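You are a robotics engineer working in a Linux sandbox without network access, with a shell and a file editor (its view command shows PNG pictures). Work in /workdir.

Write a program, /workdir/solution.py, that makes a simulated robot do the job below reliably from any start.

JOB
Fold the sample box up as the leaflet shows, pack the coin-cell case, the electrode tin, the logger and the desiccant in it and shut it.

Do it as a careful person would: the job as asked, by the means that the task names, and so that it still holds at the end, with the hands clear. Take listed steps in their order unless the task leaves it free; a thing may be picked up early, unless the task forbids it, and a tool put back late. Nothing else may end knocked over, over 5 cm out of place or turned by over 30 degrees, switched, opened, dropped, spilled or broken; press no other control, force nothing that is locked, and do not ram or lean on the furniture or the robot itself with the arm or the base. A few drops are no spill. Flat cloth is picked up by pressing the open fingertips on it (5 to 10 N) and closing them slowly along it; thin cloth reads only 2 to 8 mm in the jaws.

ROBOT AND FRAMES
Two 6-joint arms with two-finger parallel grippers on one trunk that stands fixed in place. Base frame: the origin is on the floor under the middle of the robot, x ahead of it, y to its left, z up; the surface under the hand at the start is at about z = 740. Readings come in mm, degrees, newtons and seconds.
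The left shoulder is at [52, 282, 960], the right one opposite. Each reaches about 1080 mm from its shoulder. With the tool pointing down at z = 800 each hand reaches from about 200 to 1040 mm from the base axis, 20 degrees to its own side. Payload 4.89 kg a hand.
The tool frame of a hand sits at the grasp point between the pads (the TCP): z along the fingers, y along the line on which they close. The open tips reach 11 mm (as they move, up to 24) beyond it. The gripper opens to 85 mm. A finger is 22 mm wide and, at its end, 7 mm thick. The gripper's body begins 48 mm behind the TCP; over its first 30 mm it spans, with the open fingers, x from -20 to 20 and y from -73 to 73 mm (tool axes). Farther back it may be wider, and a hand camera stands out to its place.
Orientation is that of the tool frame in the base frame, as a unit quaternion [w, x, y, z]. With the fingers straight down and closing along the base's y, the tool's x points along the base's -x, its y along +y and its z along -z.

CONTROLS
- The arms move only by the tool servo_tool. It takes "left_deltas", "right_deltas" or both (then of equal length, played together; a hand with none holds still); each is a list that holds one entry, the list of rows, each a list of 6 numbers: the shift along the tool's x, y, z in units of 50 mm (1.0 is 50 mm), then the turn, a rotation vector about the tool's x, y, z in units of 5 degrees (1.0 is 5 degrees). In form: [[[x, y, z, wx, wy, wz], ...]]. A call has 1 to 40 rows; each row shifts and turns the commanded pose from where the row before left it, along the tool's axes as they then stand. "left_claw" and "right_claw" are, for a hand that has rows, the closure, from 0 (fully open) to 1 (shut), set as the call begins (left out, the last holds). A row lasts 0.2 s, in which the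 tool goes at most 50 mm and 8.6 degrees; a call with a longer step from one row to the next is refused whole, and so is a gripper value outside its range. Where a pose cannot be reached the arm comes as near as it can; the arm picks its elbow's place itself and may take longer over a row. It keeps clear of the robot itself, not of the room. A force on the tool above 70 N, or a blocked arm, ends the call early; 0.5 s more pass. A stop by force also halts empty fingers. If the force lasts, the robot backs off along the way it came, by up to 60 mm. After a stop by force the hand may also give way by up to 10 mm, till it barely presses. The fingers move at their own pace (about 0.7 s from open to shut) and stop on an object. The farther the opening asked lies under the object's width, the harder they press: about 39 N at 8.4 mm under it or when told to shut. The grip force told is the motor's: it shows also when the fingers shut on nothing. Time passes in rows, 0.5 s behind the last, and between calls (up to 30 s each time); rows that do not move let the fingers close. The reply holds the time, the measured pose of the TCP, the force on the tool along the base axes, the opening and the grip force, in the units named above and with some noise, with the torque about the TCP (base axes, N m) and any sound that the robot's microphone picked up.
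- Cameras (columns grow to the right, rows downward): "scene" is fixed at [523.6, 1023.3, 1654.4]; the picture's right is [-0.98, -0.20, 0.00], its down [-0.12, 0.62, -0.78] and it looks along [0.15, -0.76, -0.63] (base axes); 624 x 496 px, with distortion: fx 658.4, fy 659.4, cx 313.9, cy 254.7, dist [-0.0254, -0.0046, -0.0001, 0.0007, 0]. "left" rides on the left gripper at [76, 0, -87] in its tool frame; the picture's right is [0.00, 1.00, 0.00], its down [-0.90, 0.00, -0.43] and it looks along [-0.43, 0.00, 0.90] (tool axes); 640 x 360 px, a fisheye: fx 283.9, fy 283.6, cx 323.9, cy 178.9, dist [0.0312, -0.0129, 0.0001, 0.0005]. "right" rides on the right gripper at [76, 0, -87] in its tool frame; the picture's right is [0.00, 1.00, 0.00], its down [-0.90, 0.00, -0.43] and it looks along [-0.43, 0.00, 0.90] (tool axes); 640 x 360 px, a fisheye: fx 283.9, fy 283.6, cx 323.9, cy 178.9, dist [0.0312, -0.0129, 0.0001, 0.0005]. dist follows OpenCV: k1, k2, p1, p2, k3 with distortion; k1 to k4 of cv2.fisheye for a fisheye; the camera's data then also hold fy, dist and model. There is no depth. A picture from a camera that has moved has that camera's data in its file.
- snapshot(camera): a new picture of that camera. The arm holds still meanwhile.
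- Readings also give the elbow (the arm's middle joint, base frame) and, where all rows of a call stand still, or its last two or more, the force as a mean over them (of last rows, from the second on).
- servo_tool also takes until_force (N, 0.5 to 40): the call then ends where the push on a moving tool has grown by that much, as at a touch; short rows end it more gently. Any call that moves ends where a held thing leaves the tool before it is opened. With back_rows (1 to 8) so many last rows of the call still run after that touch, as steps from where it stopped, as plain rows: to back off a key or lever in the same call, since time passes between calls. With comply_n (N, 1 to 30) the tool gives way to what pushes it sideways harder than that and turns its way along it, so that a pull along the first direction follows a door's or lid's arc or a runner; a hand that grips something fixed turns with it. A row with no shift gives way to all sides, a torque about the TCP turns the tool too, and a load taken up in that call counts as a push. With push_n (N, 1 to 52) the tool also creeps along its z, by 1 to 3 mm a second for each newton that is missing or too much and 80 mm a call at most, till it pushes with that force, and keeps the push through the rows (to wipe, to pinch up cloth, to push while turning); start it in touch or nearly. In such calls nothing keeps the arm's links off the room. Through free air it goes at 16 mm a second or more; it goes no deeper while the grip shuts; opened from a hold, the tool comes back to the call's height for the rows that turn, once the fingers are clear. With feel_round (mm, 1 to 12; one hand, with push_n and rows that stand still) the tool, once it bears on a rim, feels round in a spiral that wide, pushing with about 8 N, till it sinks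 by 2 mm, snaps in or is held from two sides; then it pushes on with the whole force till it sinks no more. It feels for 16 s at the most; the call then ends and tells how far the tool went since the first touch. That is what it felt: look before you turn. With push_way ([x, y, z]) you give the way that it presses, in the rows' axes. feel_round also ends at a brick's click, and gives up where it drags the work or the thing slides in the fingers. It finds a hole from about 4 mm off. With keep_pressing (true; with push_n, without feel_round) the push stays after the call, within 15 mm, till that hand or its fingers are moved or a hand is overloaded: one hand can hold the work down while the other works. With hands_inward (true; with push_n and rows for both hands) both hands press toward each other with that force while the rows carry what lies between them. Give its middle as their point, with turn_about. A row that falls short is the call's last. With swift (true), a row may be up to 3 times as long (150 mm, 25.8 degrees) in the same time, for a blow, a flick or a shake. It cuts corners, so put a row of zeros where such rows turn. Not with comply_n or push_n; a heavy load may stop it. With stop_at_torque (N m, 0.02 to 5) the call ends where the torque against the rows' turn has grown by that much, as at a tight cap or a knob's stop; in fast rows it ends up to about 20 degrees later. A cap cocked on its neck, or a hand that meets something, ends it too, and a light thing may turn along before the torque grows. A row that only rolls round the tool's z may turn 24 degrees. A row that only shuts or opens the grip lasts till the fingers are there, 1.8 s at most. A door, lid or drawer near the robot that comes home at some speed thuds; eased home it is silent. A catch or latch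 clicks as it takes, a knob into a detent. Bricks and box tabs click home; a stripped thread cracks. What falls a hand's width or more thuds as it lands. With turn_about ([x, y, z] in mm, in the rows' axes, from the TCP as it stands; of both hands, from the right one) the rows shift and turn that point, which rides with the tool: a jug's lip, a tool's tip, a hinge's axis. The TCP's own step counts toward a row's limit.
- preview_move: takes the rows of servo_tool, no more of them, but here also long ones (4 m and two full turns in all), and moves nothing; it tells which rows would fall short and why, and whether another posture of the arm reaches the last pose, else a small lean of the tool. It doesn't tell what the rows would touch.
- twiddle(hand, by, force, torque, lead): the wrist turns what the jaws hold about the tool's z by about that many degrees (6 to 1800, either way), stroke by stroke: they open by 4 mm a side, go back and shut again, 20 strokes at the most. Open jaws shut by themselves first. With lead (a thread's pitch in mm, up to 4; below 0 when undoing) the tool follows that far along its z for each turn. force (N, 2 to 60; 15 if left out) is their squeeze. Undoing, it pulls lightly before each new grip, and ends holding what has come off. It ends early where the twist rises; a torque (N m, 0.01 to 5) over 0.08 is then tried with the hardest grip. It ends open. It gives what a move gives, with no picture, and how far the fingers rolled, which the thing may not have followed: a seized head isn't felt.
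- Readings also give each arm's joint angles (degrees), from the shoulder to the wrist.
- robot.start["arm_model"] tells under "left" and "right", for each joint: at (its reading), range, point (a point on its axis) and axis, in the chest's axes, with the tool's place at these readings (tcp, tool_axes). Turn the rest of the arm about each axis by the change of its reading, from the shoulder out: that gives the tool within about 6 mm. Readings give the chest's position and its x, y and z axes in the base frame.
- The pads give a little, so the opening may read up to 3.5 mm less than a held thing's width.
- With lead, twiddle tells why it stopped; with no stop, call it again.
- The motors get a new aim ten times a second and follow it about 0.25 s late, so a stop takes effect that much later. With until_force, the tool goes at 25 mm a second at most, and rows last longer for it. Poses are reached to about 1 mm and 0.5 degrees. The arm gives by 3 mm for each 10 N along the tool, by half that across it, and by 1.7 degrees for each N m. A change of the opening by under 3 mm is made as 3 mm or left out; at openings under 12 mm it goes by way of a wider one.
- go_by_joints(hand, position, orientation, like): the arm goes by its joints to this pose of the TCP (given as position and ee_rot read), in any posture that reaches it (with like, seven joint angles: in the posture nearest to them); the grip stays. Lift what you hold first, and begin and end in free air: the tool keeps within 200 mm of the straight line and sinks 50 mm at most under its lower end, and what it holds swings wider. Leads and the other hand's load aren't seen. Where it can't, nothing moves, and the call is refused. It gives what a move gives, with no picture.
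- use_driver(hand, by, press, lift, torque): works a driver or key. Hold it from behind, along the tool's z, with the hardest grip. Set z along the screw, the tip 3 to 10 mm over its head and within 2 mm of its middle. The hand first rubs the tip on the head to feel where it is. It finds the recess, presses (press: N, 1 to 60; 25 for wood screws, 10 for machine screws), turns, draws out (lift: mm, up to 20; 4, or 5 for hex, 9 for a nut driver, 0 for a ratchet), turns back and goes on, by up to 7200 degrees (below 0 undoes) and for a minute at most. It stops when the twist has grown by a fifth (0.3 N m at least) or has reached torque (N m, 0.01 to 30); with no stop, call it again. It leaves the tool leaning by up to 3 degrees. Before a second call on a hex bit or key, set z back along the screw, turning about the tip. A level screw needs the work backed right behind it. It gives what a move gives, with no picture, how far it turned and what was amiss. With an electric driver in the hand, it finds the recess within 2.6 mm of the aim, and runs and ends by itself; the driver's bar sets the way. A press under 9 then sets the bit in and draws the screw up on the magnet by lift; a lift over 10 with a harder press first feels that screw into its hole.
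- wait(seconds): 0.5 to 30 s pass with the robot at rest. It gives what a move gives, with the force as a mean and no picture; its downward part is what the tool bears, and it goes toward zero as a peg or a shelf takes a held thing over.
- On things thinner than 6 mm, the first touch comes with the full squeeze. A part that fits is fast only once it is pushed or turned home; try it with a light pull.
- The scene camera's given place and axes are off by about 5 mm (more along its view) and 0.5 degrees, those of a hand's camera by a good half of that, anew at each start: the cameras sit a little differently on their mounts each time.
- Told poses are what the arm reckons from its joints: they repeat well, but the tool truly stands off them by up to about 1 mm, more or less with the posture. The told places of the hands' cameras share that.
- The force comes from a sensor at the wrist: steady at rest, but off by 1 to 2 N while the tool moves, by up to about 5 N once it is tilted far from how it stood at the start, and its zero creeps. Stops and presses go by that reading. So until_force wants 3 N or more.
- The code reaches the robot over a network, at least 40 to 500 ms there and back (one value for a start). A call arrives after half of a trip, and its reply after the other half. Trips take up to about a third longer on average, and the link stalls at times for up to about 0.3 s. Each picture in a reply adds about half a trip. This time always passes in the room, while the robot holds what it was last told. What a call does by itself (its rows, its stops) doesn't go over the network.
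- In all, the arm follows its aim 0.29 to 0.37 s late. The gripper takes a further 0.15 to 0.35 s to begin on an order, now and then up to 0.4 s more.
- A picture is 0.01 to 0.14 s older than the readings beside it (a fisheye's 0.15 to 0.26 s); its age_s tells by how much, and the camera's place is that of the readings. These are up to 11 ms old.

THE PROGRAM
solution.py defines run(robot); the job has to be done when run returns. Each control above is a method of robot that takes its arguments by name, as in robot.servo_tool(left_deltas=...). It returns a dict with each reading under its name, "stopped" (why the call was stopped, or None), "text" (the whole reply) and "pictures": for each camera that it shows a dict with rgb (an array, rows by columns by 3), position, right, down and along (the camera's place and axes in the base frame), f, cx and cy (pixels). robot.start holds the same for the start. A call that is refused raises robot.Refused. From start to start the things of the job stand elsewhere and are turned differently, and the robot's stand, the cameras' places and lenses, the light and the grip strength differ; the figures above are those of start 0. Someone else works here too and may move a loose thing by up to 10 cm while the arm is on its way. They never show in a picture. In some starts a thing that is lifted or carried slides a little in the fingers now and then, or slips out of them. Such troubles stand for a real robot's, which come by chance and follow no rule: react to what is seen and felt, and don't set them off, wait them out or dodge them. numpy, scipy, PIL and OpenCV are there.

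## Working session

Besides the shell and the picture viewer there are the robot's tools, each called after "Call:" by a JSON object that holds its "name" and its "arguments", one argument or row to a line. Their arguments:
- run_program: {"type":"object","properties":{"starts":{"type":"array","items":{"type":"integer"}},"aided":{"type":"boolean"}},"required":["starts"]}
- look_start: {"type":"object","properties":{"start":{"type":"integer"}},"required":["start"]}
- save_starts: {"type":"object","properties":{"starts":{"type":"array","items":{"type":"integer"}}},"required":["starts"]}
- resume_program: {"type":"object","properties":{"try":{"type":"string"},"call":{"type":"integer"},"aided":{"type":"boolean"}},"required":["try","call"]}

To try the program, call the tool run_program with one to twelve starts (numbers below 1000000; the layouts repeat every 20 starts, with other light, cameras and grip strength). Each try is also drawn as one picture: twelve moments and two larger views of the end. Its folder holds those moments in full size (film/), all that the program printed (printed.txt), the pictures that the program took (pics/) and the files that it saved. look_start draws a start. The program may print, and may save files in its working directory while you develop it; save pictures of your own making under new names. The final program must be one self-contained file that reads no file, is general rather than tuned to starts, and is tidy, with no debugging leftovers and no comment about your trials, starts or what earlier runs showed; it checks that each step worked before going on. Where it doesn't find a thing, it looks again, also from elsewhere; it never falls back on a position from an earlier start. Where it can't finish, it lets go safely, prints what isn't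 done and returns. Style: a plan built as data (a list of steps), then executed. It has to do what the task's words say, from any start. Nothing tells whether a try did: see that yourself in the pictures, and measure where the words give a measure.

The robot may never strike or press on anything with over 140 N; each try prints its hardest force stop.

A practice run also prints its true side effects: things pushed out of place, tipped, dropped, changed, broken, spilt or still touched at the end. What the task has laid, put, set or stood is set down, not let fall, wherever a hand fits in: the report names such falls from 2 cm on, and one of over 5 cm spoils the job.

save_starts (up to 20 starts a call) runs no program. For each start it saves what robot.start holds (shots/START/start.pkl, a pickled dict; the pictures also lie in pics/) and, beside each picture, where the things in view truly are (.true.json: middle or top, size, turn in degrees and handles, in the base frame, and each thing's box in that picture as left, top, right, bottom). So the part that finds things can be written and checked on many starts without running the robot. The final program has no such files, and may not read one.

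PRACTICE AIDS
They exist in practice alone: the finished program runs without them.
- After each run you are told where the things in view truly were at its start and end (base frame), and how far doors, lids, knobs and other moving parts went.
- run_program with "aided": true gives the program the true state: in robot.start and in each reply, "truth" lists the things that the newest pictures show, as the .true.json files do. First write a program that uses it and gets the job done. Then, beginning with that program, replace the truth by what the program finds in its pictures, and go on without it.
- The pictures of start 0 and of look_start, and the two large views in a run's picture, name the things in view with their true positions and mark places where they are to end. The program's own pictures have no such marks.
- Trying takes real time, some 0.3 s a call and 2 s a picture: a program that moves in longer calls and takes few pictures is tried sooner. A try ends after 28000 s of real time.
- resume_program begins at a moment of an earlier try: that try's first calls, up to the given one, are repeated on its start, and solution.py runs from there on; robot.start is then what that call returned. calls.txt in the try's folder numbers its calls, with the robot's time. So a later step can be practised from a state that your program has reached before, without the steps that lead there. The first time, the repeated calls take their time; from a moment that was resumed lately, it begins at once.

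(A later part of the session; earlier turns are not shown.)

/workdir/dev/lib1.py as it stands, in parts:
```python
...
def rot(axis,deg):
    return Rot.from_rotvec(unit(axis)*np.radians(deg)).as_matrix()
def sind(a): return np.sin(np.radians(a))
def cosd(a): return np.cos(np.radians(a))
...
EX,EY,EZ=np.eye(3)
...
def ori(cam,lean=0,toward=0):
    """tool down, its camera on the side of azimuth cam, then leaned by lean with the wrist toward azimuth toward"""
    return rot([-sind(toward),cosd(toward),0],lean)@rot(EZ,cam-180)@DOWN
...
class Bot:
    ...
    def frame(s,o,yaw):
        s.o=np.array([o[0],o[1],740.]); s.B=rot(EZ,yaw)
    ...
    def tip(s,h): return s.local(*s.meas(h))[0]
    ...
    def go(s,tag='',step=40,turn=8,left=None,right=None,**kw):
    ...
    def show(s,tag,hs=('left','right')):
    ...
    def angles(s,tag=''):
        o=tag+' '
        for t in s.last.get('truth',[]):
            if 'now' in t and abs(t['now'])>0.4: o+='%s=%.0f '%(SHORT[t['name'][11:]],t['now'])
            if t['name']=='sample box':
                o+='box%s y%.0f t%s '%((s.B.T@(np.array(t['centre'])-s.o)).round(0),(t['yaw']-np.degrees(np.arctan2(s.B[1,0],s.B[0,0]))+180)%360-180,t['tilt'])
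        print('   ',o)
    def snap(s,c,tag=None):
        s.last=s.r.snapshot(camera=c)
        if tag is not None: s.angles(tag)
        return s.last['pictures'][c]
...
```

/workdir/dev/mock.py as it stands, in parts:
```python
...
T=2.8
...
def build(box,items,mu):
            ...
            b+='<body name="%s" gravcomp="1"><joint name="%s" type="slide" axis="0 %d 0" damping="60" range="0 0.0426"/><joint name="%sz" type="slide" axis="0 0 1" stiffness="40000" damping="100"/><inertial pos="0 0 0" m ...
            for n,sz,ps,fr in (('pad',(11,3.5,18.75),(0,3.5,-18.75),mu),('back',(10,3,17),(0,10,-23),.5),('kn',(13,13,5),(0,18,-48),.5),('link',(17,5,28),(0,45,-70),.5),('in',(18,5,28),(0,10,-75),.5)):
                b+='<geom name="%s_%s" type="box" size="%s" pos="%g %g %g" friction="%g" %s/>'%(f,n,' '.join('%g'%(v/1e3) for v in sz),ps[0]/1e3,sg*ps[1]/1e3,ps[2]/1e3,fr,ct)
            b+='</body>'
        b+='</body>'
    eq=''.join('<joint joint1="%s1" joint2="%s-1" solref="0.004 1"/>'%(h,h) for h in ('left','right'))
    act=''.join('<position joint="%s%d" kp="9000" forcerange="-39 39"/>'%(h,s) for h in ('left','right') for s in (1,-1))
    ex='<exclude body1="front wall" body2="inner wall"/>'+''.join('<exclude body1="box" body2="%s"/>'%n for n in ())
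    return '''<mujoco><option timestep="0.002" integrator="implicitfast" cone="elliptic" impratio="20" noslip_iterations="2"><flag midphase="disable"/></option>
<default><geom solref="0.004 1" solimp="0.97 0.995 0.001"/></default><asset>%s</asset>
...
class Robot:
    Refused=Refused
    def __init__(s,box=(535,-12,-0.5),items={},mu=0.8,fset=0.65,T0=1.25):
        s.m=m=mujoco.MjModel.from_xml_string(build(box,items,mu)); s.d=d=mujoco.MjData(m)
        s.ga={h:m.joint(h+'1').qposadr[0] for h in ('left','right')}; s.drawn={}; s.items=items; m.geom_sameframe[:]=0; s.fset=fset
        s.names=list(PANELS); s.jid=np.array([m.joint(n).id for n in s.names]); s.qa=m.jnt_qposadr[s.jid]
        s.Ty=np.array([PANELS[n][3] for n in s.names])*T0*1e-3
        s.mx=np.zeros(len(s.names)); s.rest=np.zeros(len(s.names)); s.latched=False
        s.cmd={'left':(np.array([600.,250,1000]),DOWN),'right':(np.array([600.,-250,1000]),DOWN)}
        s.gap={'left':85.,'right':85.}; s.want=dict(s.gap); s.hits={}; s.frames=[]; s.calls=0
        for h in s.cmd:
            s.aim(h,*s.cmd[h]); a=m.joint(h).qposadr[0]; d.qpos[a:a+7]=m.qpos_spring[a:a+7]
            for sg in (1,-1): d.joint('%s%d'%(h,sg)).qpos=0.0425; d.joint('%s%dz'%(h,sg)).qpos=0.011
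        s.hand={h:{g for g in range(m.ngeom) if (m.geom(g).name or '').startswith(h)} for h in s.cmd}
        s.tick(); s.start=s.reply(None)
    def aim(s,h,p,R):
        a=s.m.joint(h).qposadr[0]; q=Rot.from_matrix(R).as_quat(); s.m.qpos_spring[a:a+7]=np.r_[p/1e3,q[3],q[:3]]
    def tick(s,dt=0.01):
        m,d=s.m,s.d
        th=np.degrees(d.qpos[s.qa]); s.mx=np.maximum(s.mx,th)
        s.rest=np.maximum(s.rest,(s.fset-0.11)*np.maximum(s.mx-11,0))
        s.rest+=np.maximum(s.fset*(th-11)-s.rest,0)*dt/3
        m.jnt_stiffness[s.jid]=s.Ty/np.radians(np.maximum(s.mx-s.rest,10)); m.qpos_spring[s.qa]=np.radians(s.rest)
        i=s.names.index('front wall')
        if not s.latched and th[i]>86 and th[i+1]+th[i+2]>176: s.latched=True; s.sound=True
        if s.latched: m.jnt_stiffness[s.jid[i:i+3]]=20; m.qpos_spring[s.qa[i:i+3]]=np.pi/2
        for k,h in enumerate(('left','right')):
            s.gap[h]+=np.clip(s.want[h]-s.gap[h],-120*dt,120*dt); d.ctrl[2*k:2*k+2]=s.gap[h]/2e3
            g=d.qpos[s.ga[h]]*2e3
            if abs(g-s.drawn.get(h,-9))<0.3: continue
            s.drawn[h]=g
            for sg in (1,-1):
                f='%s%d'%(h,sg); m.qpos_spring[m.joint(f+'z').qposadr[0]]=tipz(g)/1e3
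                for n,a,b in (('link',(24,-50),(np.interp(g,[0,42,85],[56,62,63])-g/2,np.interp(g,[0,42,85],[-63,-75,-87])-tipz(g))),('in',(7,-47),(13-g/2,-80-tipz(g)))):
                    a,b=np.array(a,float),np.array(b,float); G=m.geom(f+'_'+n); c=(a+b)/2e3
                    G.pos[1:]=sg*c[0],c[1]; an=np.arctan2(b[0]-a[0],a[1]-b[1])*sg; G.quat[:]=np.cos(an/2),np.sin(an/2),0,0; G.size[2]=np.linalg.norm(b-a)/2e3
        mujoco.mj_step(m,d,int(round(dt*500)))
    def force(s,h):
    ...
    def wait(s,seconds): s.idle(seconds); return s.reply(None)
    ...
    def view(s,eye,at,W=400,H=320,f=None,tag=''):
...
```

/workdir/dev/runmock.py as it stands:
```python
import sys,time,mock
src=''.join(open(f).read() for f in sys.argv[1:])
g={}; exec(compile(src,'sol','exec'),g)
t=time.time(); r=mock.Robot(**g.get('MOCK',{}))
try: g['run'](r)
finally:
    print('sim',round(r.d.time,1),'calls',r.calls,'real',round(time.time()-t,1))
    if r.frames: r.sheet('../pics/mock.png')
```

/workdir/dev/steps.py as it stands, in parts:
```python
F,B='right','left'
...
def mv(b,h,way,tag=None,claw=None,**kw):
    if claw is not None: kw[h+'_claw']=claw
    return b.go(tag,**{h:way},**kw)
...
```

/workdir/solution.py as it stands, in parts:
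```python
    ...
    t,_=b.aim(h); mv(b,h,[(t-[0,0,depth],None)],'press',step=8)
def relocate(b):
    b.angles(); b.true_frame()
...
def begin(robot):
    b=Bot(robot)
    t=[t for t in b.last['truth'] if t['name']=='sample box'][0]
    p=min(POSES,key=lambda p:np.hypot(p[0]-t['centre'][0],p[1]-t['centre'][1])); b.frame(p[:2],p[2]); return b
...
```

Call:
{"name": "run_program", "arguments": {
  "starts": [12,4],
  "aided": true
}}

```text
start 12: the program crashed; ended at 22 s after 9 calls; force stops 0; side effects: sample box is still touched; sample box right side is still touched; picture: runs/014_start12/film.png
truly, at the start (base frame, mm): sample box middle [535.0, -12.0, 741.0], turned -1.0 degrees; coin-cell case middle [697.0, -307.0, 748.0], turned 79.0 degrees; sample box inside top [535.0, -10.0, 743.0], turned -1.0 degrees; electrode tin middle [610.0, -288.0, 749.0], turned 47.0 degrees; logger middle [853.0, 273.0, 748.0], turned 90.0 degrees; desiccant middle [751.0, 183.0, 748.0], turned 65.0 degrees; sample box right front ear middle [644.0, -128.0, 741.0], turned to -0.0 degrees (shut 90.0, open 0.0); sample box right lid wing middle [637.0, 215.0, 741.0], turned to 0.0 degrees (shut 90.0, open 0.0); sample box inner wall middle [534.0, -184.0, 741.0], turned to -0.0 degrees (shut 90.0, open 0.0); sample box lid middle [537.0, 213.0, 741.0], turned to 0.0 degrees (shut 90.0, open 0.0); sample box right back ear middle [646.0, 102.0, 741.0], turned to 0.0 degrees (shut 90.0, open 0.0); sample box wall top middle [534.0, -155.0, 741.0], turned to -0.0 degrees (shut 90.0, open 0.0); sample box back wall middle [536.0, 103.0, 741.0], turned to -0.0 degrees (shut 90.0, open 0.0); sample box lid flap middle [538.0, 318.0, 741.0], turned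 to 0.0 degrees (shut 90.0, open 0.0); sample box front wall middle [534.0, -126.0, 741.0], turned to -0.0 degrees (shut 90.0, open 0.0); sample box left lid wing middle [438.0, 217.0, 741.0], turned to 0.0 degrees (shut 90.0, open 0.0)
truly, at the end (base frame, mm): sample box middle [534.0, -11.0, 741.0], turned 0.0 degrees; coin-cell case middle [697.0, -307.0, 748.0], turned 79.0 degrees; sample box inside top [534.0, -10.0, 743.0], turned 0.0 degrees; electrode tin middle [610.0, -288.0, 749.0], turned 47.0 degrees; logger middle [853.0, 273.0, 748.0], turned 90.0 degrees; desiccant middle [751.0, 183.0, 748.0], turned 65.0 degrees; sample box right side middle [599.0, -11.0, 759.0], turned to 137.2 degrees (shut 90.0, open 0.0); sample box front wall middle [534.0, -126.0, 741.0], turned to 0.0 degrees (shut 90.0, open 0.0); sample box wall top middle [534.0, -155.0, 742.0], turned to -0.0 degrees (shut 90.0, open 0.0); sample box right back ear middle [601.0, 103.0, 761.0], turned to -5.3 degrees (shut 90.0, open 0.0); sample box right front ear middle [601.0, -126.0, 761.0], turned to -5.4 degrees (shut 90.0, open 0.0); sample box left side middle [425.0, -11.0, 741.0], turned to 0.1 degrees (shut 90.0, open 0.0); sample box left front ear middle [425.0, -126.0, 742.0], turned to 0.0 degrees (shut 90.0, open 0.0); sample box inner wall middle [534.0, -183.0, 742.0], turned to -0.0 degrees (shut 90.0, open 0.0); sample box back wall middle [534.0, 103.0, 741.0], turned to 0.0 degrees (shut 90.0, open 0.0); sample box left back ear middle [425.0, 103.0, 742.0], turned to 0.0 degrees (shut 90.0, open 0.0)
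truly, parts that move: sample box right front ear turns from 90 (shut) to 0 (open) degrees: -0 at the start, -5.4 to -0 on the way, -5.4 at the end; sample box right lid wing turns from 90 (shut) to 0 (open) degrees: 0 at the start, 0 to 0 on the way, 0 at the end; sample box inner wall turns from 90 (shut) to 0 (open) degrees: -0 at the start, -0 to -0 on the way, -0 at the end; sample box lid turns from 90 (shut) to 0 (open) degrees: 0 at the start, 0 to 0 on the way, 0 at the end; sample box right back ear turns from 90 (shut) to 0 (open) degrees: 0 at the start, -5.3 to 0 on the way, -5.3 at the end; sample box wall top turns from 90 (shut) to 0 (open) degrees: -0 at the start, -0 to -0 on the way, -0 at the end; sample box back wall turns from 90 (shut) to 0 (open) degrees: -0 at the start, -0 to -0 on the way, 0 at the end; sample box lid flap turns from 90 (shut) to 0 (open) degrees: 0 at the start, 0 to 0 on the way, 0 at the end
press |r [-17.1 -40.1   3.1] e[ 0.9  0.2 13.9] a0.4 F[-4.5  1.2 36.3] 
bite |l [146.2  15.2   0.3] e[5.2 0.2 2.3] a1.1 F[14.6 -0.8  1.5] 
arc |l [129.4  14.9  27.7] F[ 0.3 -0.2 -0.3] 
     box[-1.  1.  1.] y0 t0 RS=6 
    rest box[-1.  1.  1.] y0 t0 RS=6 
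over |l [70.6 15.5 25.3] e[2.6 0.5 2.3] a0.6 F[ 7.3 -0.2  3. ] 
     box[-1.  1.  1.] y0 t0 RS=137 RBE=-5 RFE=-5 
Traceback (most recent call last):
  File "solution.py", line 152, in run
    side(b,1); side(b,-1)
    ~~~~^^^^^
  File "solution.py", line 118, in side
    mv(b,B,arc(at,47,(10,20,30,40),6)+[(at(20,27),None,8),(at(0,27),None,10),(at(-27,23),None,10)]); b.last=b.r.wait(seconds=3); b.show('over',[B]); b.angles(); V(b,'side over')
                                                                                                                                                                 ~^^^^^^^^^^^^^^^
  File "solution.py", line 94, in V
    if hasattr(b.r,'view'): b.r.view(b.o+b.B@eye,b.o+b.B@at,tag=tag)
                            ~~~~~~~~^^^^^^^^^^^^^^^^^^^^^^^^^^^^^^^^
TypeError: Robot.__getattr__.<locals>.call() takes 0 positional arguments but 2 were given

start 4: the program crashed; ended at 23 s after 9 calls; force stops 0; side effects: sample box is still touched; picture: runs/014_start4/film.png
truly, at the start (base frame, mm): sample box middle [641.0, -41.0, 741.0], turned 9.0 degrees; coin-cell case middle [770.0, -436.0, 748.0], turned 49.0 degrees; sample box inside top [640.0, -39.0, 743.0], turned 9.0 degrees; electrode tin middle [626.0, -336.0, 749.0], turned -100.0 degrees; logger middle [909.0, 290.0, 748.0], turned -4.0 degrees; desiccant middle [749.0, 380.0, 748.0], turned 81.0 degrees; sample box left front ear middle [550.0, -171.0, 741.0], turned to -0.0 degrees (shut 90.0, open 0.0); sample box inner wall middle [667.0, -211.0, 741.0], turned to -0.0 degrees (shut 90.0, open 0.0); sample box wall top middle [662.0, -183.0, 741.0], turned to -0.0 degrees (shut 90.0, open 0.0); sample box front wall middle [658.0, -154.0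, 741.0], turned to -0.0 degrees (shut 90.0, open 0.0); sample box left side middle [532.0, -57.0, 741.0], turned to -0.0 degrees (shut 90.0, open 0.0); sample box right front ear middle [766.0, -138.0, 741.0], turned to -0.0 degrees (shut 90.0, open 0.0); sample box lid flap middle [591.0, 285.0, 741.0], turned to 0.0 degrees (shut 90.0, open 0.0); sample box lid middle [607.0, 181.0, 741.0], turned to 0.0 degrees (shut 90.0, open 0.0); sample box left lid wing middle [508.0, 169.0, 741.0], turned to 0.0 degrees (shut 90.0, open 0.0); sample box right lid wing middle [704.0, 199.0, 741.0], turned to 0.0 degrees (shut 90.0, open 0.0)
truly, at the end (base frame, mm): sample box middle [640.0, -40.0, 741.0], turned 9.0 degrees; coin-cell case middle [770.0, -436.0, 748.0], turned 49.0 degrees; sample box inside top [640.0, -39.0, 743.0], turned 9.0 degrees; electrode tin middle [626.0, -336.0, 749.0], turned -100.0 degrees; logger middle [909.0, 290.0, 748.0], turned -4.0 degrees; desiccant middle [749.0, 380.0, 748.0], turned 81.0 degrees; sample box right side middle [748.0, -23.0, 741.0], turned to 0.0 degrees (shut 90.0, open 0.0); sample box front wall middle [658.0, -154.0, 741.0], turned to 0.0 degrees (shut 90.0, open 0.0); sample box wall top middle [662.0, -182.0, 742.0], turned to -0.0 degrees (shut 90.0, open 0.0); sample box left side middle [532.0, -58.0, 741.0], turned to 0.1 degrees (shut 90.0, open 0.0); sample box left front ear middle [550.0, -171.0, 742.0], turned to 0.0 degrees (shut 90.0, open 0.0); sample box right back ear middle [731.0, 89.0, 741.0], turned to 0.0 degrees (shut 90.0, open 0.0); sample box inner wall middle [667.0, -211.0, 742.0], turned to -0.0 degrees (shut 90.0, open 0.0); sample box back wall middle [622.0, 73.0, 741.0], turned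 to 0.0 degrees (shut 90.0, open 0.0); sample box right front ear middle [766.0, -137.0, 741.0], turned to 0.0 degrees (shut 90.0, open 0.0); sample box left back ear middle [514.0, 55.0, 742.0], turned to 0.0 degrees (shut 90.0, open 0.0)
truly, parts that move: sample box left front ear turns from 90 (shut) to 0 (open) degrees: -0 at the start, -0 to -0 on the way, 0 at the end; sample box inner wall turns from 90 (shut) to 0 (open) degrees: -0 at the start, -0 to -0 on the way, -0 at the end; sample box wall top turns from 90 (shut) to 0 (open) degrees: -0 at the start, -0 to -0 on the way, -0 at the end; sample box front wall turns from 90 (shut) to 0 (open) degrees: -0 at the start, -0 to -0 on the way, 0 at the end; sample box left side turns from 90 (shut) to 0 (open) degrees: -0 at the start, -0 to 0.1 on the way, 0.1 at the end; sample box right front ear turns from 90 (shut) to 0 (open) degrees: -0 at the start, -0 to -0 on the way, 0 at the end; sample box lid flap turns from 90 (shut) to 0 (open) degrees: 0 at the start, 0 to 0 on the way, 0 at the end; sample box lid turns from 90 (shut) to 0 (open) degrees: 0 at the start, 0 to 0 on the way, 0 at the end
press |r [-17.  -39.7   3. ] e[ 0.6  0.3 13.8] a0.4 F[-3.3  0.9 34.9] 
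bite |l [145.5  16.4   0.4] e[4.5 1.4 2.4] a1.1 F[12.6 -1.2  0.2] 
arc |l [130.4  15.   28.2] F[ 0.4 -0.2 -0.5] 
     box[-0.  1.  1.] y0 t0 
    rest box[-0.  1.  1.] y0 t0 
over |l [68.6 15.6 23. ] F[ 0.2  0.5 -0.2] 
     box[-0.  1.  1.] y0 t0 
Traceback (most recent call last):
  File "solution.py", line 152, in run
    side(b,1); side(b,-1)
    ~~~~^^^^^
  File "solution.py", line 118, in side
    mv(b,B,arc(at,47,(10,20,30,40),6)+[(at(20,27),None,8),(at(0,27),None,10),(at(-27,23),None,10)]); b.last=b.r.wait(seconds=3); b.show('over',[B]); b.angles(); V(b,'side over')
                                                                                                                                                                 ~^^^^^^^^^^^^^^^
  File "solution.py", line 94, in V
    if hasattr(b.r,'view'): b.r.view(b.o+b.B@eye,b.o+b.B@at,tag=tag)
                            ~~~~~~~~^^^^^^^^^^^^^^^^^^^^^^^^^^^^^^^^
TypeError: Robot.__getattr__.<locals>.call() takes 0 positional arguments but 2 were given
```

```bash
cd /workdir/dev; cat ../runs/014_start4/calls.txt | cut -c1-150; sed -i "s/if hasattr(b.r,'view'):/if hasattr(type(b.r),'view'):/" steps.py
cat > t7.py <<'E'
def ang(b,n):
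    return [round(t['now'],1) for t in b.last['truth'] if t['name']=='sample box '+n][0]
def run(robot):
    b=Bot(robot); b.frame([640.64,-40.92],8.689)
    Q=ori(180); at=lambda u,z:np.array([84+u+11,15,z]); r=51
    def watch(tag,n=2):
        o=[(ang(b,'right side'),b.tip(B)[2].round(1))]
        for i in range(n):
            b.last=b.r.wait(seconds=0.5); o.append((ang(b,'right side'),b.tip(B)[2].round(1)))
        print(tag,[(a,float(z),round(51*sind(a)-z,1)) for a,z in o],(b.B.T@b.last['left_contact_force']).round(1),b.last['time'])
    mv(b,B,[(at(r+8,70),Q)],claw=1)
    for z,bite in ((-2,5),(-6,5),(-6,9),(-6,3)):
        mv(b,B,[(at(r+8,8),Q),(at(r+6,z),None,5),(at(r-bite,z),None,4)],'bite')
        mv(b,B,[(at(r-bite,5),None)]); watch('z%d b%d'%(z,bite))
        mv(b,B,[(at(r+8,5),None)])
    # hand-over between the fingers: A at +Y, B at -Y
    w=22
    def pose(c,s,yaw,roll):
        R=rot(EZ,yaw)@rot(EX,roll)
        return (np.array(c,float)-R@np.array([-11,s*w,0]),R@Q)
    mv(b,B,[(at(r+12,8),Q)]*3,claw=1-30/85)
    for bite in (5,):
        mv(b,B,[pose((135+6,37,-5),1,5,0)+(5,),pose((135-bite,37,-5),1,5,0)+(4,)],'bite')
        mv(b,B,[pose((135-bite,37,6),1,5,8),pose((135-bite,-7,0),-1,-3,8)],turn=8.5); watch('hand-over',4)
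        mv(b,B,[pose((84+46*cosd(a),-7,46*sind(a)-6),-1,-3,8) for a in (15,25,35)]); watch('35',2)
E
cat lib1.py steps.py t7.py > ../solution.py
```

```text
1 0.1 s snapshot
2 4.6 s servo_tool
3 6.2 s servo_tool
4 7.5 s servo_tool
5 12.3 s servo_tool
6 14.8 s servo_tool
7 16.5 s servo_tool
8 19.7 s servo_tool
9 23.4 s wait
```

Call:
{"name": "resume_program", "arguments": {
  "try": "014_start4",
  "call": 4,
  "aided": true
}}

```text
start 4: the program ran to its end; ended at 52 s after 31 calls; force stops 0; side effects: sample box is still touched; sample box right side is still touched; picture: runs/015_start4/film.png
truly, at the start (base frame, mm): sample box middle [641.0, -41.0, 741.0], turned 9.0 degrees; coin-cell case middle [770.0, -436.0, 748.0], turned 49.0 degrees; sample box inside top [640.0, -39.0, 743.0], turned 9.0 degrees; electrode tin middle [626.0, -336.0, 749.0], turned -100.0 degrees; logger middle [909.0, 290.0, 748.0], turned -4.0 degrees; desiccant middle [749.0, 380.0, 748.0], turned 81.0 degrees; sample box left front ear middle [550.0, -171.0, 741.0], turned to -0.0 degrees (shut 90.0, open 0.0); sample box inner wall middle [667.0, -211.0, 741.0], turned to -0.0 degrees (shut 90.0, open 0.0); sample box wall top middle [662.0, -183.0, 741.0], turned to -0.0 degrees (shut 90.0, open 0.0); sample box front wall middle [658.0, -154.0, 741.0], turned to -0.0 degrees (shut 90.0, open 0.0); sample box left side middle [532.0, -57.0, 741.0], turned to -0.0 degrees (shut 90.0, open 0.0); sample box right front ear middle [766.0, -138.0, 741.0], turned to -0.0 degrees (shut 90.0, open 0.0); sample box lid flap middle [591.0, 285.0, 741.0], turned to 0.0 degrees (shut 90.0, open 0.0); sample box lid middle [607.0, 181.0, 741.0], turned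 to 0.0 degrees (shut 90.0, open 0.0); sample box left lid wing middle [508.0, 169.0, 741.0], turned to 0.0 degrees (shut 90.0, open 0.0); sample box right lid wing middle [704.0, 199.0, 741.0], turned to 0.0 degrees (shut 90.0, open 0.0)
truly, at the end (base frame, mm): sample box middle [639.0, -41.0, 741.0], turned 9.0 degrees; coin-cell case middle [770.0, -436.0, 748.0], turned 49.0 degrees; sample box inside top [638.0, -39.0, 743.0], turned 9.0 degrees; electrode tin middle [626.0, -336.0, 749.0], turned -100.0 degrees; logger middle [909.0, 290.0, 748.0], turned -4.0 degrees; desiccant middle [749.0, 380.0, 748.0], turned 81.0 degrees; sample box right side middle [743.0, -23.0, 755.0], turned to 31.3 degrees (shut 90.0, open 0.0); sample box front wall middle [658.0, -154.0, 741.0], turned to 0.0 degrees (shut 90.0, open 0.0); sample box wall top middle [662.0, -182.0, 742.0], turned to -0.0 degrees (shut 90.0, open 0.0); sample box left side middle [531.0, -59.0, 742.0], turned to 0.1 degrees (shut 90.0, open 0.0); sample box right back ear middle [724.0, 89.0, 755.0], turned to 0.0 degrees (shut 90.0, open 0.0); sample box left front ear middle [550.0, -172.0, 742.0], turned to 0.0 degrees (shut 90.0, open 0.0); sample box inner wall middle [667.0, -210.0, 742.0], turned to -0.0 degrees (shut 90.0, open 0.0); sample box right front ear middle [762.0, -137.0, 755.0], turned to 0.0 degrees (shut 90.0, open 0.0); sample box back wall middle [620.0, 73.0, 741.0], turned to 0.0 degrees (shut 90.0, open 0.0); sample box left back ear middle [512.0, 54.0, 742.0], turned to 0.0 degrees (shut 90.0, open 0.0)
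truly, parts that move: sample box left front ear turns from 90 (shut) to 0 (open) degrees: -0 at the start, -0 to -0 on the way, 0 at the end; sample box inner wall turns from 90 (shut) to 0 (open) degrees: -0 at the start, -0 to -0 on the way, -0 at the end; sample box wall top turns from 90 (shut) to 0 (open) degrees: -0 at the start, -0 to -0 on the way, -0 at the end; sample box front wall turns from 90 (shut) to 0 (open) degrees: -0 at the start, -0 to -0 on the way, 0 at the end; sample box left side turns from 90 (shut) to 0 (open) degrees: -0 at the start, -0 to 0.1 on the way, 0.1 at the end; sample box right front ear turns from 90 (shut) to 0 (open) degrees: -0 at the start, -0 to -0 on the way, 0 at the end; sample box lid flap turns from 90 (shut) to 0 (open) degrees: 0 at the start, 0 to 0 on the way, 0 at the end; sample box lid turns from 90 (shut) to 0 (open) degrees: 0 at the start, 0 to 0 on the way, 0 at the end
bite |l [145.7  16.   -0.3] e[4.7 1.  1.7] a0.7 F[10.7  0.4  2.6] 
z-2 b5 [(5.2, 3.9, np.float64(0.7)), (5.2, 4.0, np.float64(0.6)), (5.2, 4.0, np.float64(0.6))] [10.1  0.7 -1.8] 17.2
bite |l [145.3  15.8  -0.6] e[4.3 0.8 5.4] a0.6 F[8.  0.5 8.8] 
z-6 b5 [(5.7, 4.4, np.float64(0.7)), (5.7, 4.4, np.float64(0.7)), (5.7, 4.4, np.float64(0.7))] [ 7.4 -0.7 -1.6] 23.8
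bite |l [145.1  15.9  -0.2] e[8.1 0.9 5.8] a1.3 F[18.3 -2.   7.8] 
z-6 b9 [(6.6, 5.1, np.float64(0.8)), (6.6, 5.2, np.float64(0.7)), (6.6, 5.2, np.float64(0.7))] [12.7  1.5 -1.1] 30.8
bite |l [146.6  15.6  -0.6] e[3.6 0.6 5.4] a0.5 F[5.6 0.1 8.7] 
z-6 b3 [(1.3, 3.9, np.float64(-2.7)), (1.3, 4.0, np.float64(-2.8)), (1.3, 4.1, np.float64(-2.9))] [-0.3 -0.3 -0.4] 37.4
bite |l [145.3  16.8  -1.1] e[2.4 0.7 3.9] a0.5 F[ 5.6 -1.   6.5] 
hand-over [(5.2, 2.0, np.float64(2.6)), (5.2, 2.0, np.float64(2.6)), (5.3, 2.0, np.float64(2.7)), (5.3, 2.0, np.float64(2.7)), (5.3, 2.0, np.float64(2.7))] [ 5.9  1.8 -1.6] 48.0
35 [(31.1, 23.5, np.float64(2.8)), (31.2, 23.6, np.float64(2.8)), (31.3, 23.7, np.float64(2.8))] [10.7  1.9  0.8] 51.8
```

```bash
cd /workdir/dev; python3 - <<'E'
import json,glob
print({tuple(t['foot_top_z'])[0] for f in glob.glob('../shots/*/pics/*scene.true.json') for t in json.load(open(f))['things'] if 'foot_top_z' in t})
E
sed -i 's/noslip_iterations="2"/noslip_iterations="8"/; s/mu=0.8,fset/mu=0.55,fset/' mock.py
cat > steps.py <<'E'
F,B='right','left'
def V(b,tag,eye=(-350,-450,450),at=(0,0,30)):
    if hasattr(type(b.r),'view'): b.r.view(b.o+b.B@eye,b.o+b.B@at,tag=tag)
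def mv(b,h,way,tag=None,gap=None,**kw):
    if gap is not None: kw[h+'_claw']=1-gap/85
    return b.go(tag,**{h:way},**kw)
def up(b,h,z): return (np.r_[b.aim(h)[0][:2],max(z,b.aim(h)[0][2])],None)
def force(b,h): return b.B.T@np.array(b.last[h+'_contact_force'])
def hold(b,h,x,y,Q,via=(),gap=55,high=70):
    mv(b,h,list(via)+[((x,y,high),Q),((x,y,6),None,30),((x,y,-13),None,8)],'press',gap=gap)
def lift(b,h,hinge,out,r,Q,bite=8,high=70,via=()):
    hinge=np.array([*hinge,0.]); out=np.array([*out,0.]); along=np.cross(EZ,out)
    def pose(u,z,s=0,yaw=0,roll=0):
        R=rot(EZ,yaw)@rot(out,roll)
        return (hinge+out*u+EZ*z+along*22*s-R@(along*22*s-11*out),R@Q)
    mv(b,h,list(via)+[pose(r+7,high,1,5),pose(r+7,6,1,5),pose(r+6,-3,1,5)+(5,),pose(r-bite,-3,1,5)+(5,)],'bite',gap=30)
    q=r-bite
    way=[pose(q,7,1,5,8),pose(q,0,-1,-3,8)]
    way+=[pose((q+k)*cosd(a),r*sind(a)-7,-1,-3*f,8*f) for a,k,f in ((16,0,1),(26,1,.5),(36,3,0),(48,5,0))]
    return pose,way
def side(b,s):
    hold(b,F,-18*s,-35,ori(-90,25,-90),via=[up(b,F,70 if s>0 else 8)],high=70 if s>0 else 8)
    pose,way=lift(b,B,(84*s,5),(s,0),51,ori(180),high=90)
    sh=lambda p,y:(p[0]+EY*y,p[1])
    way+=[sh(pose(12,30),10)+(12,),sh(pose(-10,27),20)+(12,),sh(pose(-27,23),25)+(10,)]
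    mv(b,B,way,turn=8.5); b.last=b.r.wait(seconds=3); b.show('over',[B]); b.angles(); V(b,'side over')
    mv(b,B,[sh(pose(5,45),25)+(20,),sh(pose(15,90),25)]); b.angles()
def ear(b,h,s,e,phi=135,via=()):
    H=np.array([88*s,86*e,18.])
    pt=lambda a,r=38,off=12:H+r*np.array([-s*sind(a),e*cosd(a),0])+off*np.array([s*cosd(a),e*sind(a),0])
    st=pt(0,38,32)
    mv(b,h,list(via)+[(st+EZ*60,ori(180)),(st,None)]+[(pt(a),None) for a in np.linspace(0,phi,7)],gap=0)
    b.last=b.r.wait(seconds=2); b.show('ear',[h]); b.angles(); V(b,'ear')
    mv(b,h,[(pt(100),None),(pt(60),None),(pt(60)+EZ*60,None)]); b.angles()
def front(b):
    pose,way=lift(b,F,(0,-89),(0,-1),106,ori(-90),bite=6)
    mv(b,F,way+[pose(50,85)+(20,),pose(25,88)+(15,),pose(2,88)+(12,)],'up',turn=8.5); b.angles(); V(b,'front up',(-500,-200,250))
    mv(b,F,[pose(50,95),pose(95,110)]); b.angles()
def roll(b):
    Q=ori(180); E=(-500,-200,250)
    at=lambda ui,z,g:((0,-89+ui-g/2,z),Q)
    g=40
    mv(b,F,[at(-100,110,g),at(-95,75,g)],gap=g); V(b,'pre',E)
    mv(b,F,[at(-50,82,g)+(20,),at(-14,88,g)+(15,)],'up'); b.angles(); V(b,'up',E)
    mv(b,F,[at(3,86,g)+(10,),at(19,80,g)+(10,)],'45'); b.angles(); V(b,'45',E)
    mv(b,F,[at(30,67,g)+(10,),at(33,55,g)+(10,)],'90'); b.angles(); V(b,'90',E)
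    mv(b,F,[at(34,42,g)+(10,),at(37,36,g)+(10,)],'120'); b.angles(); V(b,'120',E)
    g=26
    mv(b,F,[at(24,36,g)]*2+[at(24,14,g)+(8,)],'down',gap=g); b.angles(); V(b,'down',E)
    mv(b,F,[at(3.4,14,0)]*4,'shut',gap=0); b.angles(); V(b,'shut',E); print(b.last[F+'_finger_gap'])
    mv(b,F,[at(3.4,14,0)]*3+[at(3.4,80,0)],gap=30); b.angles(); V(b,'done',E)
E
python3 - <<'E'
s=open('t6.py').read()
s=s[:s.index('def relocate')]
open('poses.py','w').write(s)
E
cat > t6.py <<'E'
def run(robot):
    b=begin(robot)
    b.snap('right')
    side(b,1); side(b,-1)
    b.snap('scene','sides')
    ear(b,B,-1,1); ear(b,B,1,1)
    b.go(None,right=[up(b,F,80),((0,-200,100),ori(180))])
    b.snap('right','back ears')
    hold(b,B,0,25,ori(90,20,90))
    ear(b,F,-1,-1); ear(b,F,1,-1)
    front(b); roll(b)
E
python3 runmock.py lib1.py steps.py poses.py t6.py
```

```text
{740.0}
press |r [-18.  -34.8   3.4] e[ 0.   0.2 16.4] a0.0 F[ 0.   0.5 44.2]  
bite |l [146.7   6.3  -0.7] e[6.8 0.2 2.3] a0.0 F[19.3  0.5  4.7]  
over |l [70.5 29.4 24.1] e[ 2.5 -0.6  1.1] a0.0 F[ 6.7 -1.5  3. ]  
     box[-1. -0.  1.] y0 t0 RS=137 LS=1 RBE=-1 RFE=-1 
     box[-1. -0.  1.] y0 t0 RS=78 LS=1 
press |r [ 18.  -34.8   3.3] e[ 0.   0.2 16.3] a0.0 F[-0.   0.1 43.9]  
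bite |l [-147.7    4.    -0.7] e[-7.8  0.   2.3] a0.0 F[-21.5   0.1   5.1]  
over |l [-69.   30.   25.3] e[-1.  -0.   2.3] a0.0 F[-6.6 -1.8  2.4]  
     box[ 3. -1.  1.] y-1 t0 RS=78 LS=135 
     box[ 3. -1.  1.] y-1 t0 RS=78 LS=77 FW=1 
    sides box[ 3. -1.  1.] y-1 t0 RS=78 LS=77 FW=0 
ear |l [-52.3  68.   18.2] F[1.3 0.6 0.9]  
     box[ 1. -2.  1.] y0 t0 RS=78 LS=73 LBE=137 
     box[ 1. -3.  1.] y0 t0 RS=78 LS=77 LBE=78 
ear |l [52.3 68.1 18.1] F[-0.6  1.5  0. ]  
     box[ 1. -4.  1.] y1 t0 RS=75 LS=77 RBE=135 LBE=78 
     box[ 1. -4.  1.] y1 t0 RS=78 LS=77 RBE=76 LBE=78 
    back ears box[ 1. -4.  1.] y1 t0 RS=78 LS=77 RBE=76 LBE=78 
press |l [-0.  24.1  2.3] e[-0.  -0.9 15.3] a0.0 F[ 0.3 -0.1 44.1]  
ear |r [-52.2 -67.8  18.3] F[ 1.3 -0.5  0.7]  
     box[-0. -1.  1.] y0 t0 RS=78 LS=73 RBE=76 LBE=78 LFE=139 
     box[-0.  0.  1.] y0 t0 RS=78 LS=77 RBE=76 LBE=78 LFE=79 BW=1 LID=-0 
ear |r [ 52.3 -68.   18.1] F[-1.1 -2.3 -0.4]  
     box[-0.  3.  1.] y-0 t0 RS=75 LS=77 RBE=76 LBE=78 RFE=136 LFE=79 BW=1 LID=-1 
     box[-1.  4.  1.] y-0 t0 RS=78 LS=77 RBE=76 LBE=78 RFE=77 LFE=79 BW=1 LID=-1 
bite |r [   1.  -202.5   -0.7] e[ 0.  -0.6  2.3] a0.0 F[ 0.  -1.6  6.5]  
up |r [  -0. -102.   88.] F[0. 0. 0.]  
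     box[-1.  8.  1.] y-1 t0 RS=78 LS=77 RBE=76 LBE=78 RFE=77 LFE=79 
     box[-1.  8.  1.] y-1 t0 RS=78 LS=77 RBE=76 LBE=78 RFE=77 LFE=79 
up |r [  -0. -123.   88.] F[0. 0. 0.]  
     box[-1. 11.  1.] y-1 t0 RS=78 LS=77 RBE=76 LBE=78 RFE=77 LFE=79 
45 |r [ -0. -90.  80.] F[0. 0. 0.]  
     box[-1. 11.  1.] y-1 t0 RS=78 LS=77 RBE=76 LBE=78 RFE=77 LFE=79 
90 |r [ -0. -76.  55.] F[0. 0. 0.]  
     box[-1. 12.  1.] y-1 t0 RS=78 LS=77 RBE=76 LBE=78 RFE=77 LFE=79 
120 |r [ -0. -72.  36.] F[0. 0. 0.]  
     box[-1. 12.  1.] y-1 t0 RS=78 LS=77 RBE=76 LBE=78 RFE=77 LFE=79 
down |r [  0. -78.  14.] F[0. 0. 0.]  
     box[-1. 13.  1.] y-1 t0 RS=78 LS=77 RBE=76 LBE=78 RFE=77 LFE=79 
shut |r [  0.  -85.6  14. ] F[0. 0. 0.]  
     box[-1. 13.  1.] y-1 t0 RS=78 LS=77 RBE=76 LBE=78 RFE=77 LFE=79 
-4.673076923076926
     box[-1. 14.  1.] y-1 t0 RS=78 LS=77 RBE=76 LBE=78 RFE=77 LFE=79 
sim 94.6 calls 39 real 19.8
```

```bash
cd /workdir/dev; python3 - <<'E'
s=open('mock.py').read()
s=s.replace("        mujoco.mj_step(m,d,int(round(dt*500)))","""        held=max(s.force(h)[2] for h in s.cmd)>12
        m.dof_armature[[0,1,5]]=(300,300,3) if held else 0
        if held: d.qvel[[0,1,5]]*=0.5
        mujoco.mj_step(m,d,int(round(dt*500)))""").replace('noslip_iterations="8"','noslip_iterations="3"')
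open('mock.py','w').write(s)
E
python3 runmock.py lib1.py steps.py poses.py t6.py | tail -24
```

```text
     box[ 0. -1.  1.] y0 t0 RS=79 LS=76 RBE=78 LBE=78 LFE=141 
     box[ 0. -0.  1.] y0 t0 RS=79 LS=79 RBE=78 LBE=78 LFE=79 BW=0 
ear |r [ 52.3 -68.   18.1] F[-0.6 -1.4 -0.1]  
     box[1. 0. 1.] y0 t0 RS=75 LS=79 RBE=78 LBE=78 RFE=137 LFE=79 
     box[1. 1. 1.] y0 t0 RS=79 LS=79 RBE=78 LBE=78 RFE=77 LFE=79 
bite |r [   1.1 -206.1   -0.7] e[ 0.  -4.2  2.3] a0.0 F[  0.  -11.3   6.2]  
up |r [   0.2 -102.9   88. ] F[ 0.4 -2.5  0.8]  
     box[1. 2. 1.] y0 t0 RS=79 LS=79 RBE=78 LBE=78 RFE=88 LFE=88 FW=84 WT=5 IW=4 
     box[1. 3. 1.] y0 t0 RS=79 LS=79 RBE=78 LBE=78 RFE=77 LFE=79 FW=41 
up |r [  -0. -123.   88.] F[0. 0. 0.]  
     box[1. 3. 1.] y0 t0 RS=79 LS=79 RBE=78 LBE=78 RFE=77 LFE=79 FW=41 
45 |r [ -0. -90.  80.] F[0. 0. 0.]  
     box[1. 3. 1.] y0 t0 RS=79 LS=79 RBE=78 LBE=78 RFE=77 LFE=79 FW=41 BW=0 
90 |r [ -0. -76.  55.] F[0. 0. 0.]  
     box[1. 3. 1.] y0 t0 RS=79 LS=79 RBE=78 LBE=78 RFE=77 LFE=79 FW=41 BW=0 LID=-0 
120 |r [ -0. -72.  36.] F[0. 0. 0.]  
     box[1. 4. 1.] y0 t0 RS=79 LS=79 RBE=78 LBE=78 RFE=77 LFE=79 FW=41 
down |r [ -0. -78.  14.] F[0. 0. 0.]  
     box[1. 4. 1.] y0 t0 RS=79 LS=79 RBE=78 LBE=78 RFE=77 LFE=79 FW=41 
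shut |r [  0.  -85.6  14. ] F[0. 0. 0.]  
     box[1. 4. 1.] y0 t0 RS=79 LS=79 RBE=78 LBE=78 RFE=77 LFE=79 FW=41 BW=0 
-4.673076923076927
     box[1. 4. 1.] y0 t0 RS=79 LS=79 RBE=78 LBE=78 RFE=77 LFE=79 FW=41 BW=1 LID=-0 
sim 94.6 calls 39 real 17.8
```

```bash
cd /workdir/dev; python3 - <<'E'
s=open('steps.py').read()
s=s.replace("[at(-100,110,g),at(-95,75,g)]","[at(-108,110,g),at(-108,48,g)]").replace("[at(-50,82,g)+(20,),at(-14,88,g)+(15,)]","[at(-85,52,g)+(20,),at(-50,75,g)+(20,),at(-14,88,g)+(15,)]")
open('steps.py','w').write(s)
E
python3 runmock.py lib1.py steps.py poses.py t6.py | tail -17
```

```text
     box[1. 2. 1.] y0 t0 RS=79 LS=79 RBE=78 LBE=78 RFE=88 LFE=88 FW=84 WT=5 IW=4 
     box[1. 3. 1.] y0 t0 RS=79 LS=79 RBE=78 LBE=78 RFE=77 LFE=79 FW=41 
up |r [   0.1 -123.8   88. ] F[ 1.2 -2.4 -0.1]  
     box[1. 3. 1.] y0 t0 RS=79 LS=78 RBE=78 LBE=78 RFE=88 LFE=88 FW=83 WT=5 IW=4 BW=0 LID=-0 
45 |r [  0.1 -91.3  81. ] e[ 0.1 -1.3  1. ] a0.0 F[ 2.9 -5.2  2.9]  
     box[1. 4. 1.] y0 t0 RS=79 LS=78 RBE=78 LBE=78 RFE=97 LFE=97 FW=92 WT=26 IW=8 BW=0 LID=-0 
90 |r [ -0.  -76.6  57.8] e[-0.  -0.6  2.8] a0.0 F[ 0.1 -1.4  7.7]  
     box[1. 4. 1.] y0 t0 RS=84 LS=84 RBE=78 LBE=78 RFE=108 LFE=108 FW=92 WT=70 IW=9 
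120 |r [  0.  -71.7  38.6] e[0.  0.3 2.6] a0.0 F[0.1 0.6 7.1]  
     box[1. 4. 1.] y0 t0 RS=90 LS=90 RBE=78 LBE=78 RFE=91 LFE=91 FW=91 WT=99 IW=15 
down |r [ -0.  -76.4  15.2] e[-0.   1.6  1.2] a0.0 F[-0.   4.1  3.6]  
     box[1. 4. 1.] y0 t0 RS=89 LS=89 RBE=78 LBE=78 RFE=90 LFE=90 FW=88 WT=93 IW=65 
shut |r [  0.4 -85.4  13.3] e[ 0.1 -5.1  0.6] a0.0 F[  0.2 -13.4   1.7] stopped: FORCE r:pad>front wall:418 r:pad>inner wall:424 r:pad>wall top:62 r:back>inner wall:179 sound: click
     box[1. 4. 1.] y0 t0 RS=89 LS=89 RBE=78 LBE=78 RFE=89 LFE=89 FW=90 WT=90 IW=89 
1.80865848108473
     box[1. 4. 1.] y0 t0 RS=89 LS=89 RBE=78 LBE=78 RFE=92 LFE=91 FW=91 WT=88 IW=90 
sim 94.6 calls 39 real 19.5
```

View /workdir/pics/mock.png

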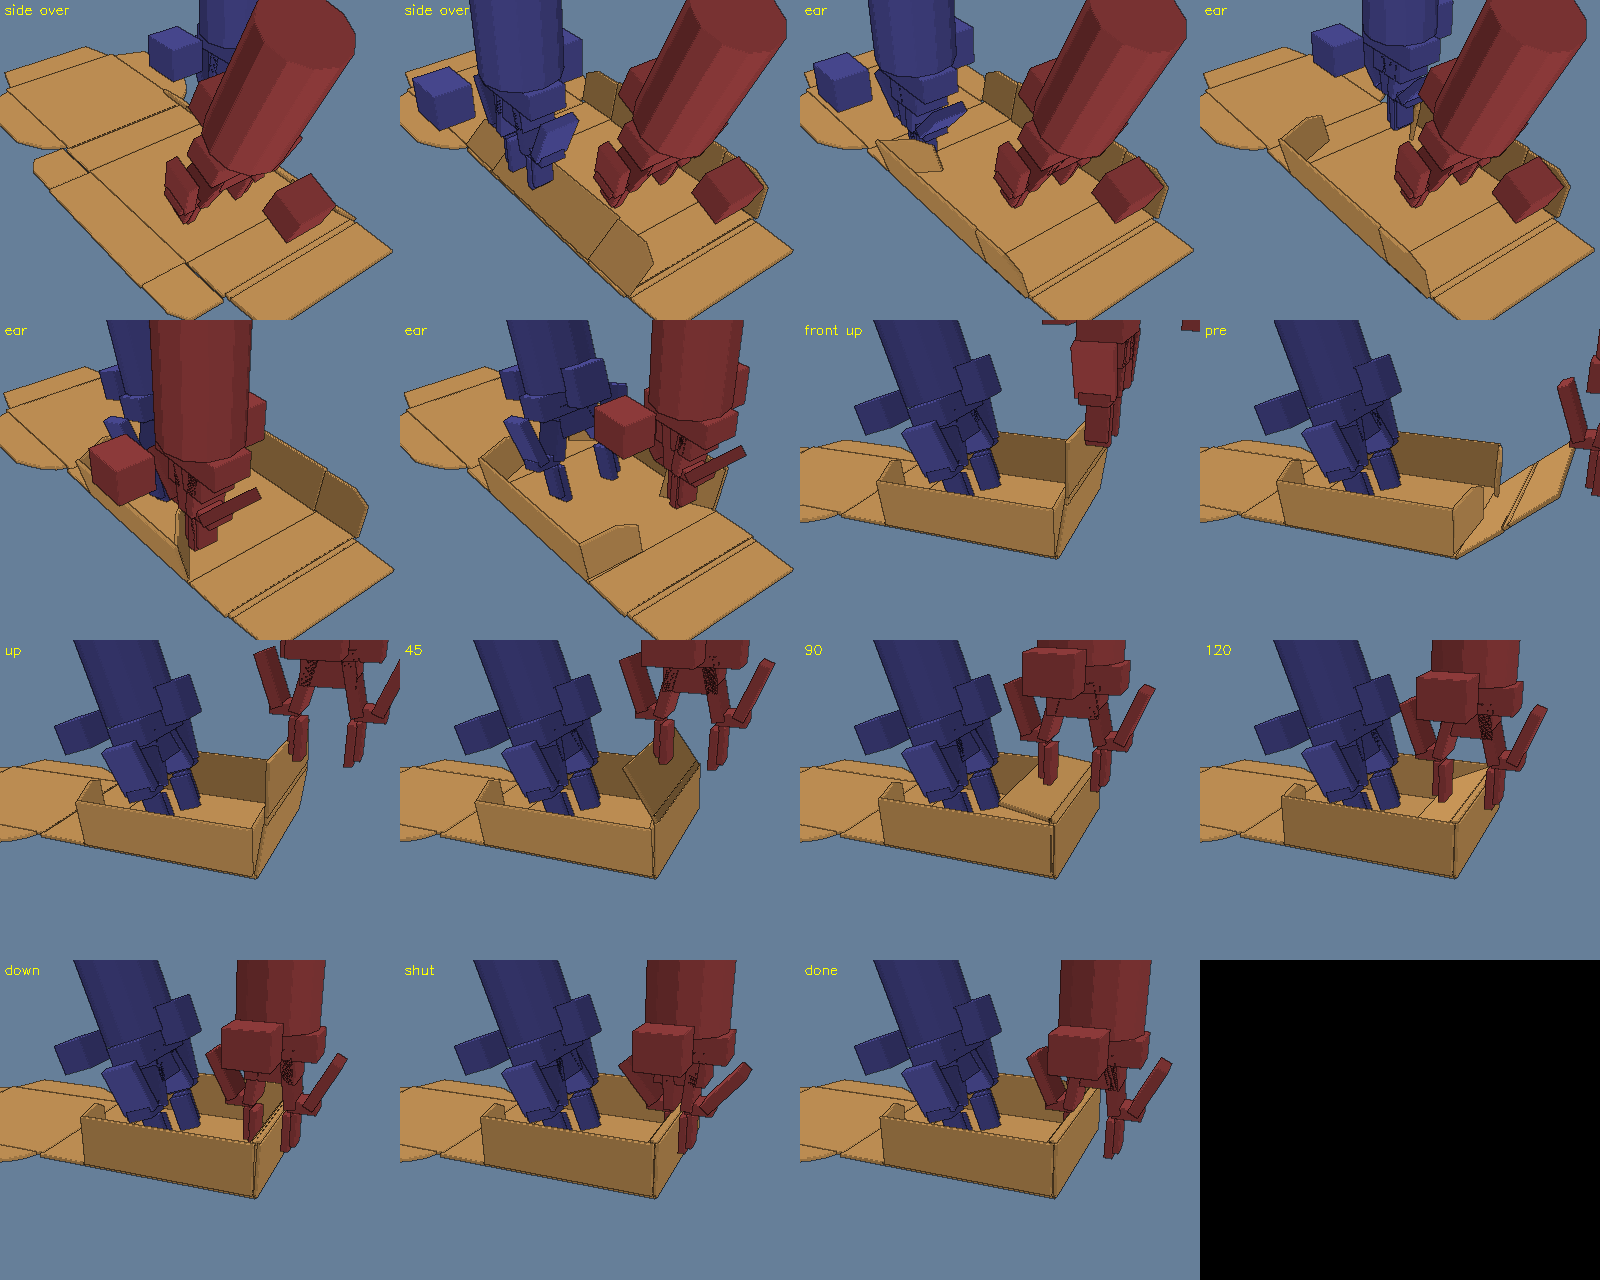

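```bash
cd /workdir/dev; python3 - <<'E'
s=open('steps.py').read()
s=s.replace("""    mv(b,F,[at(3.4,14,0)]*4,'shut',gap=0)""","""    mv(b,F,[at(13,14,14)]*2,'14',gap=14); b.angles()
    mv(b,F,[at(3.4,14,0)]*3,'shut',gap=5)""")
open('steps.py','w').write(s)
s=open('t6.py').read()
s+="    b.snap('right','end'); b.snap('scene','end')\n"
open('t6.py','w').write(s)
E
cat lib1.py steps.py poses.py t6.py > ../solution.py
```

```text
(no output)
```

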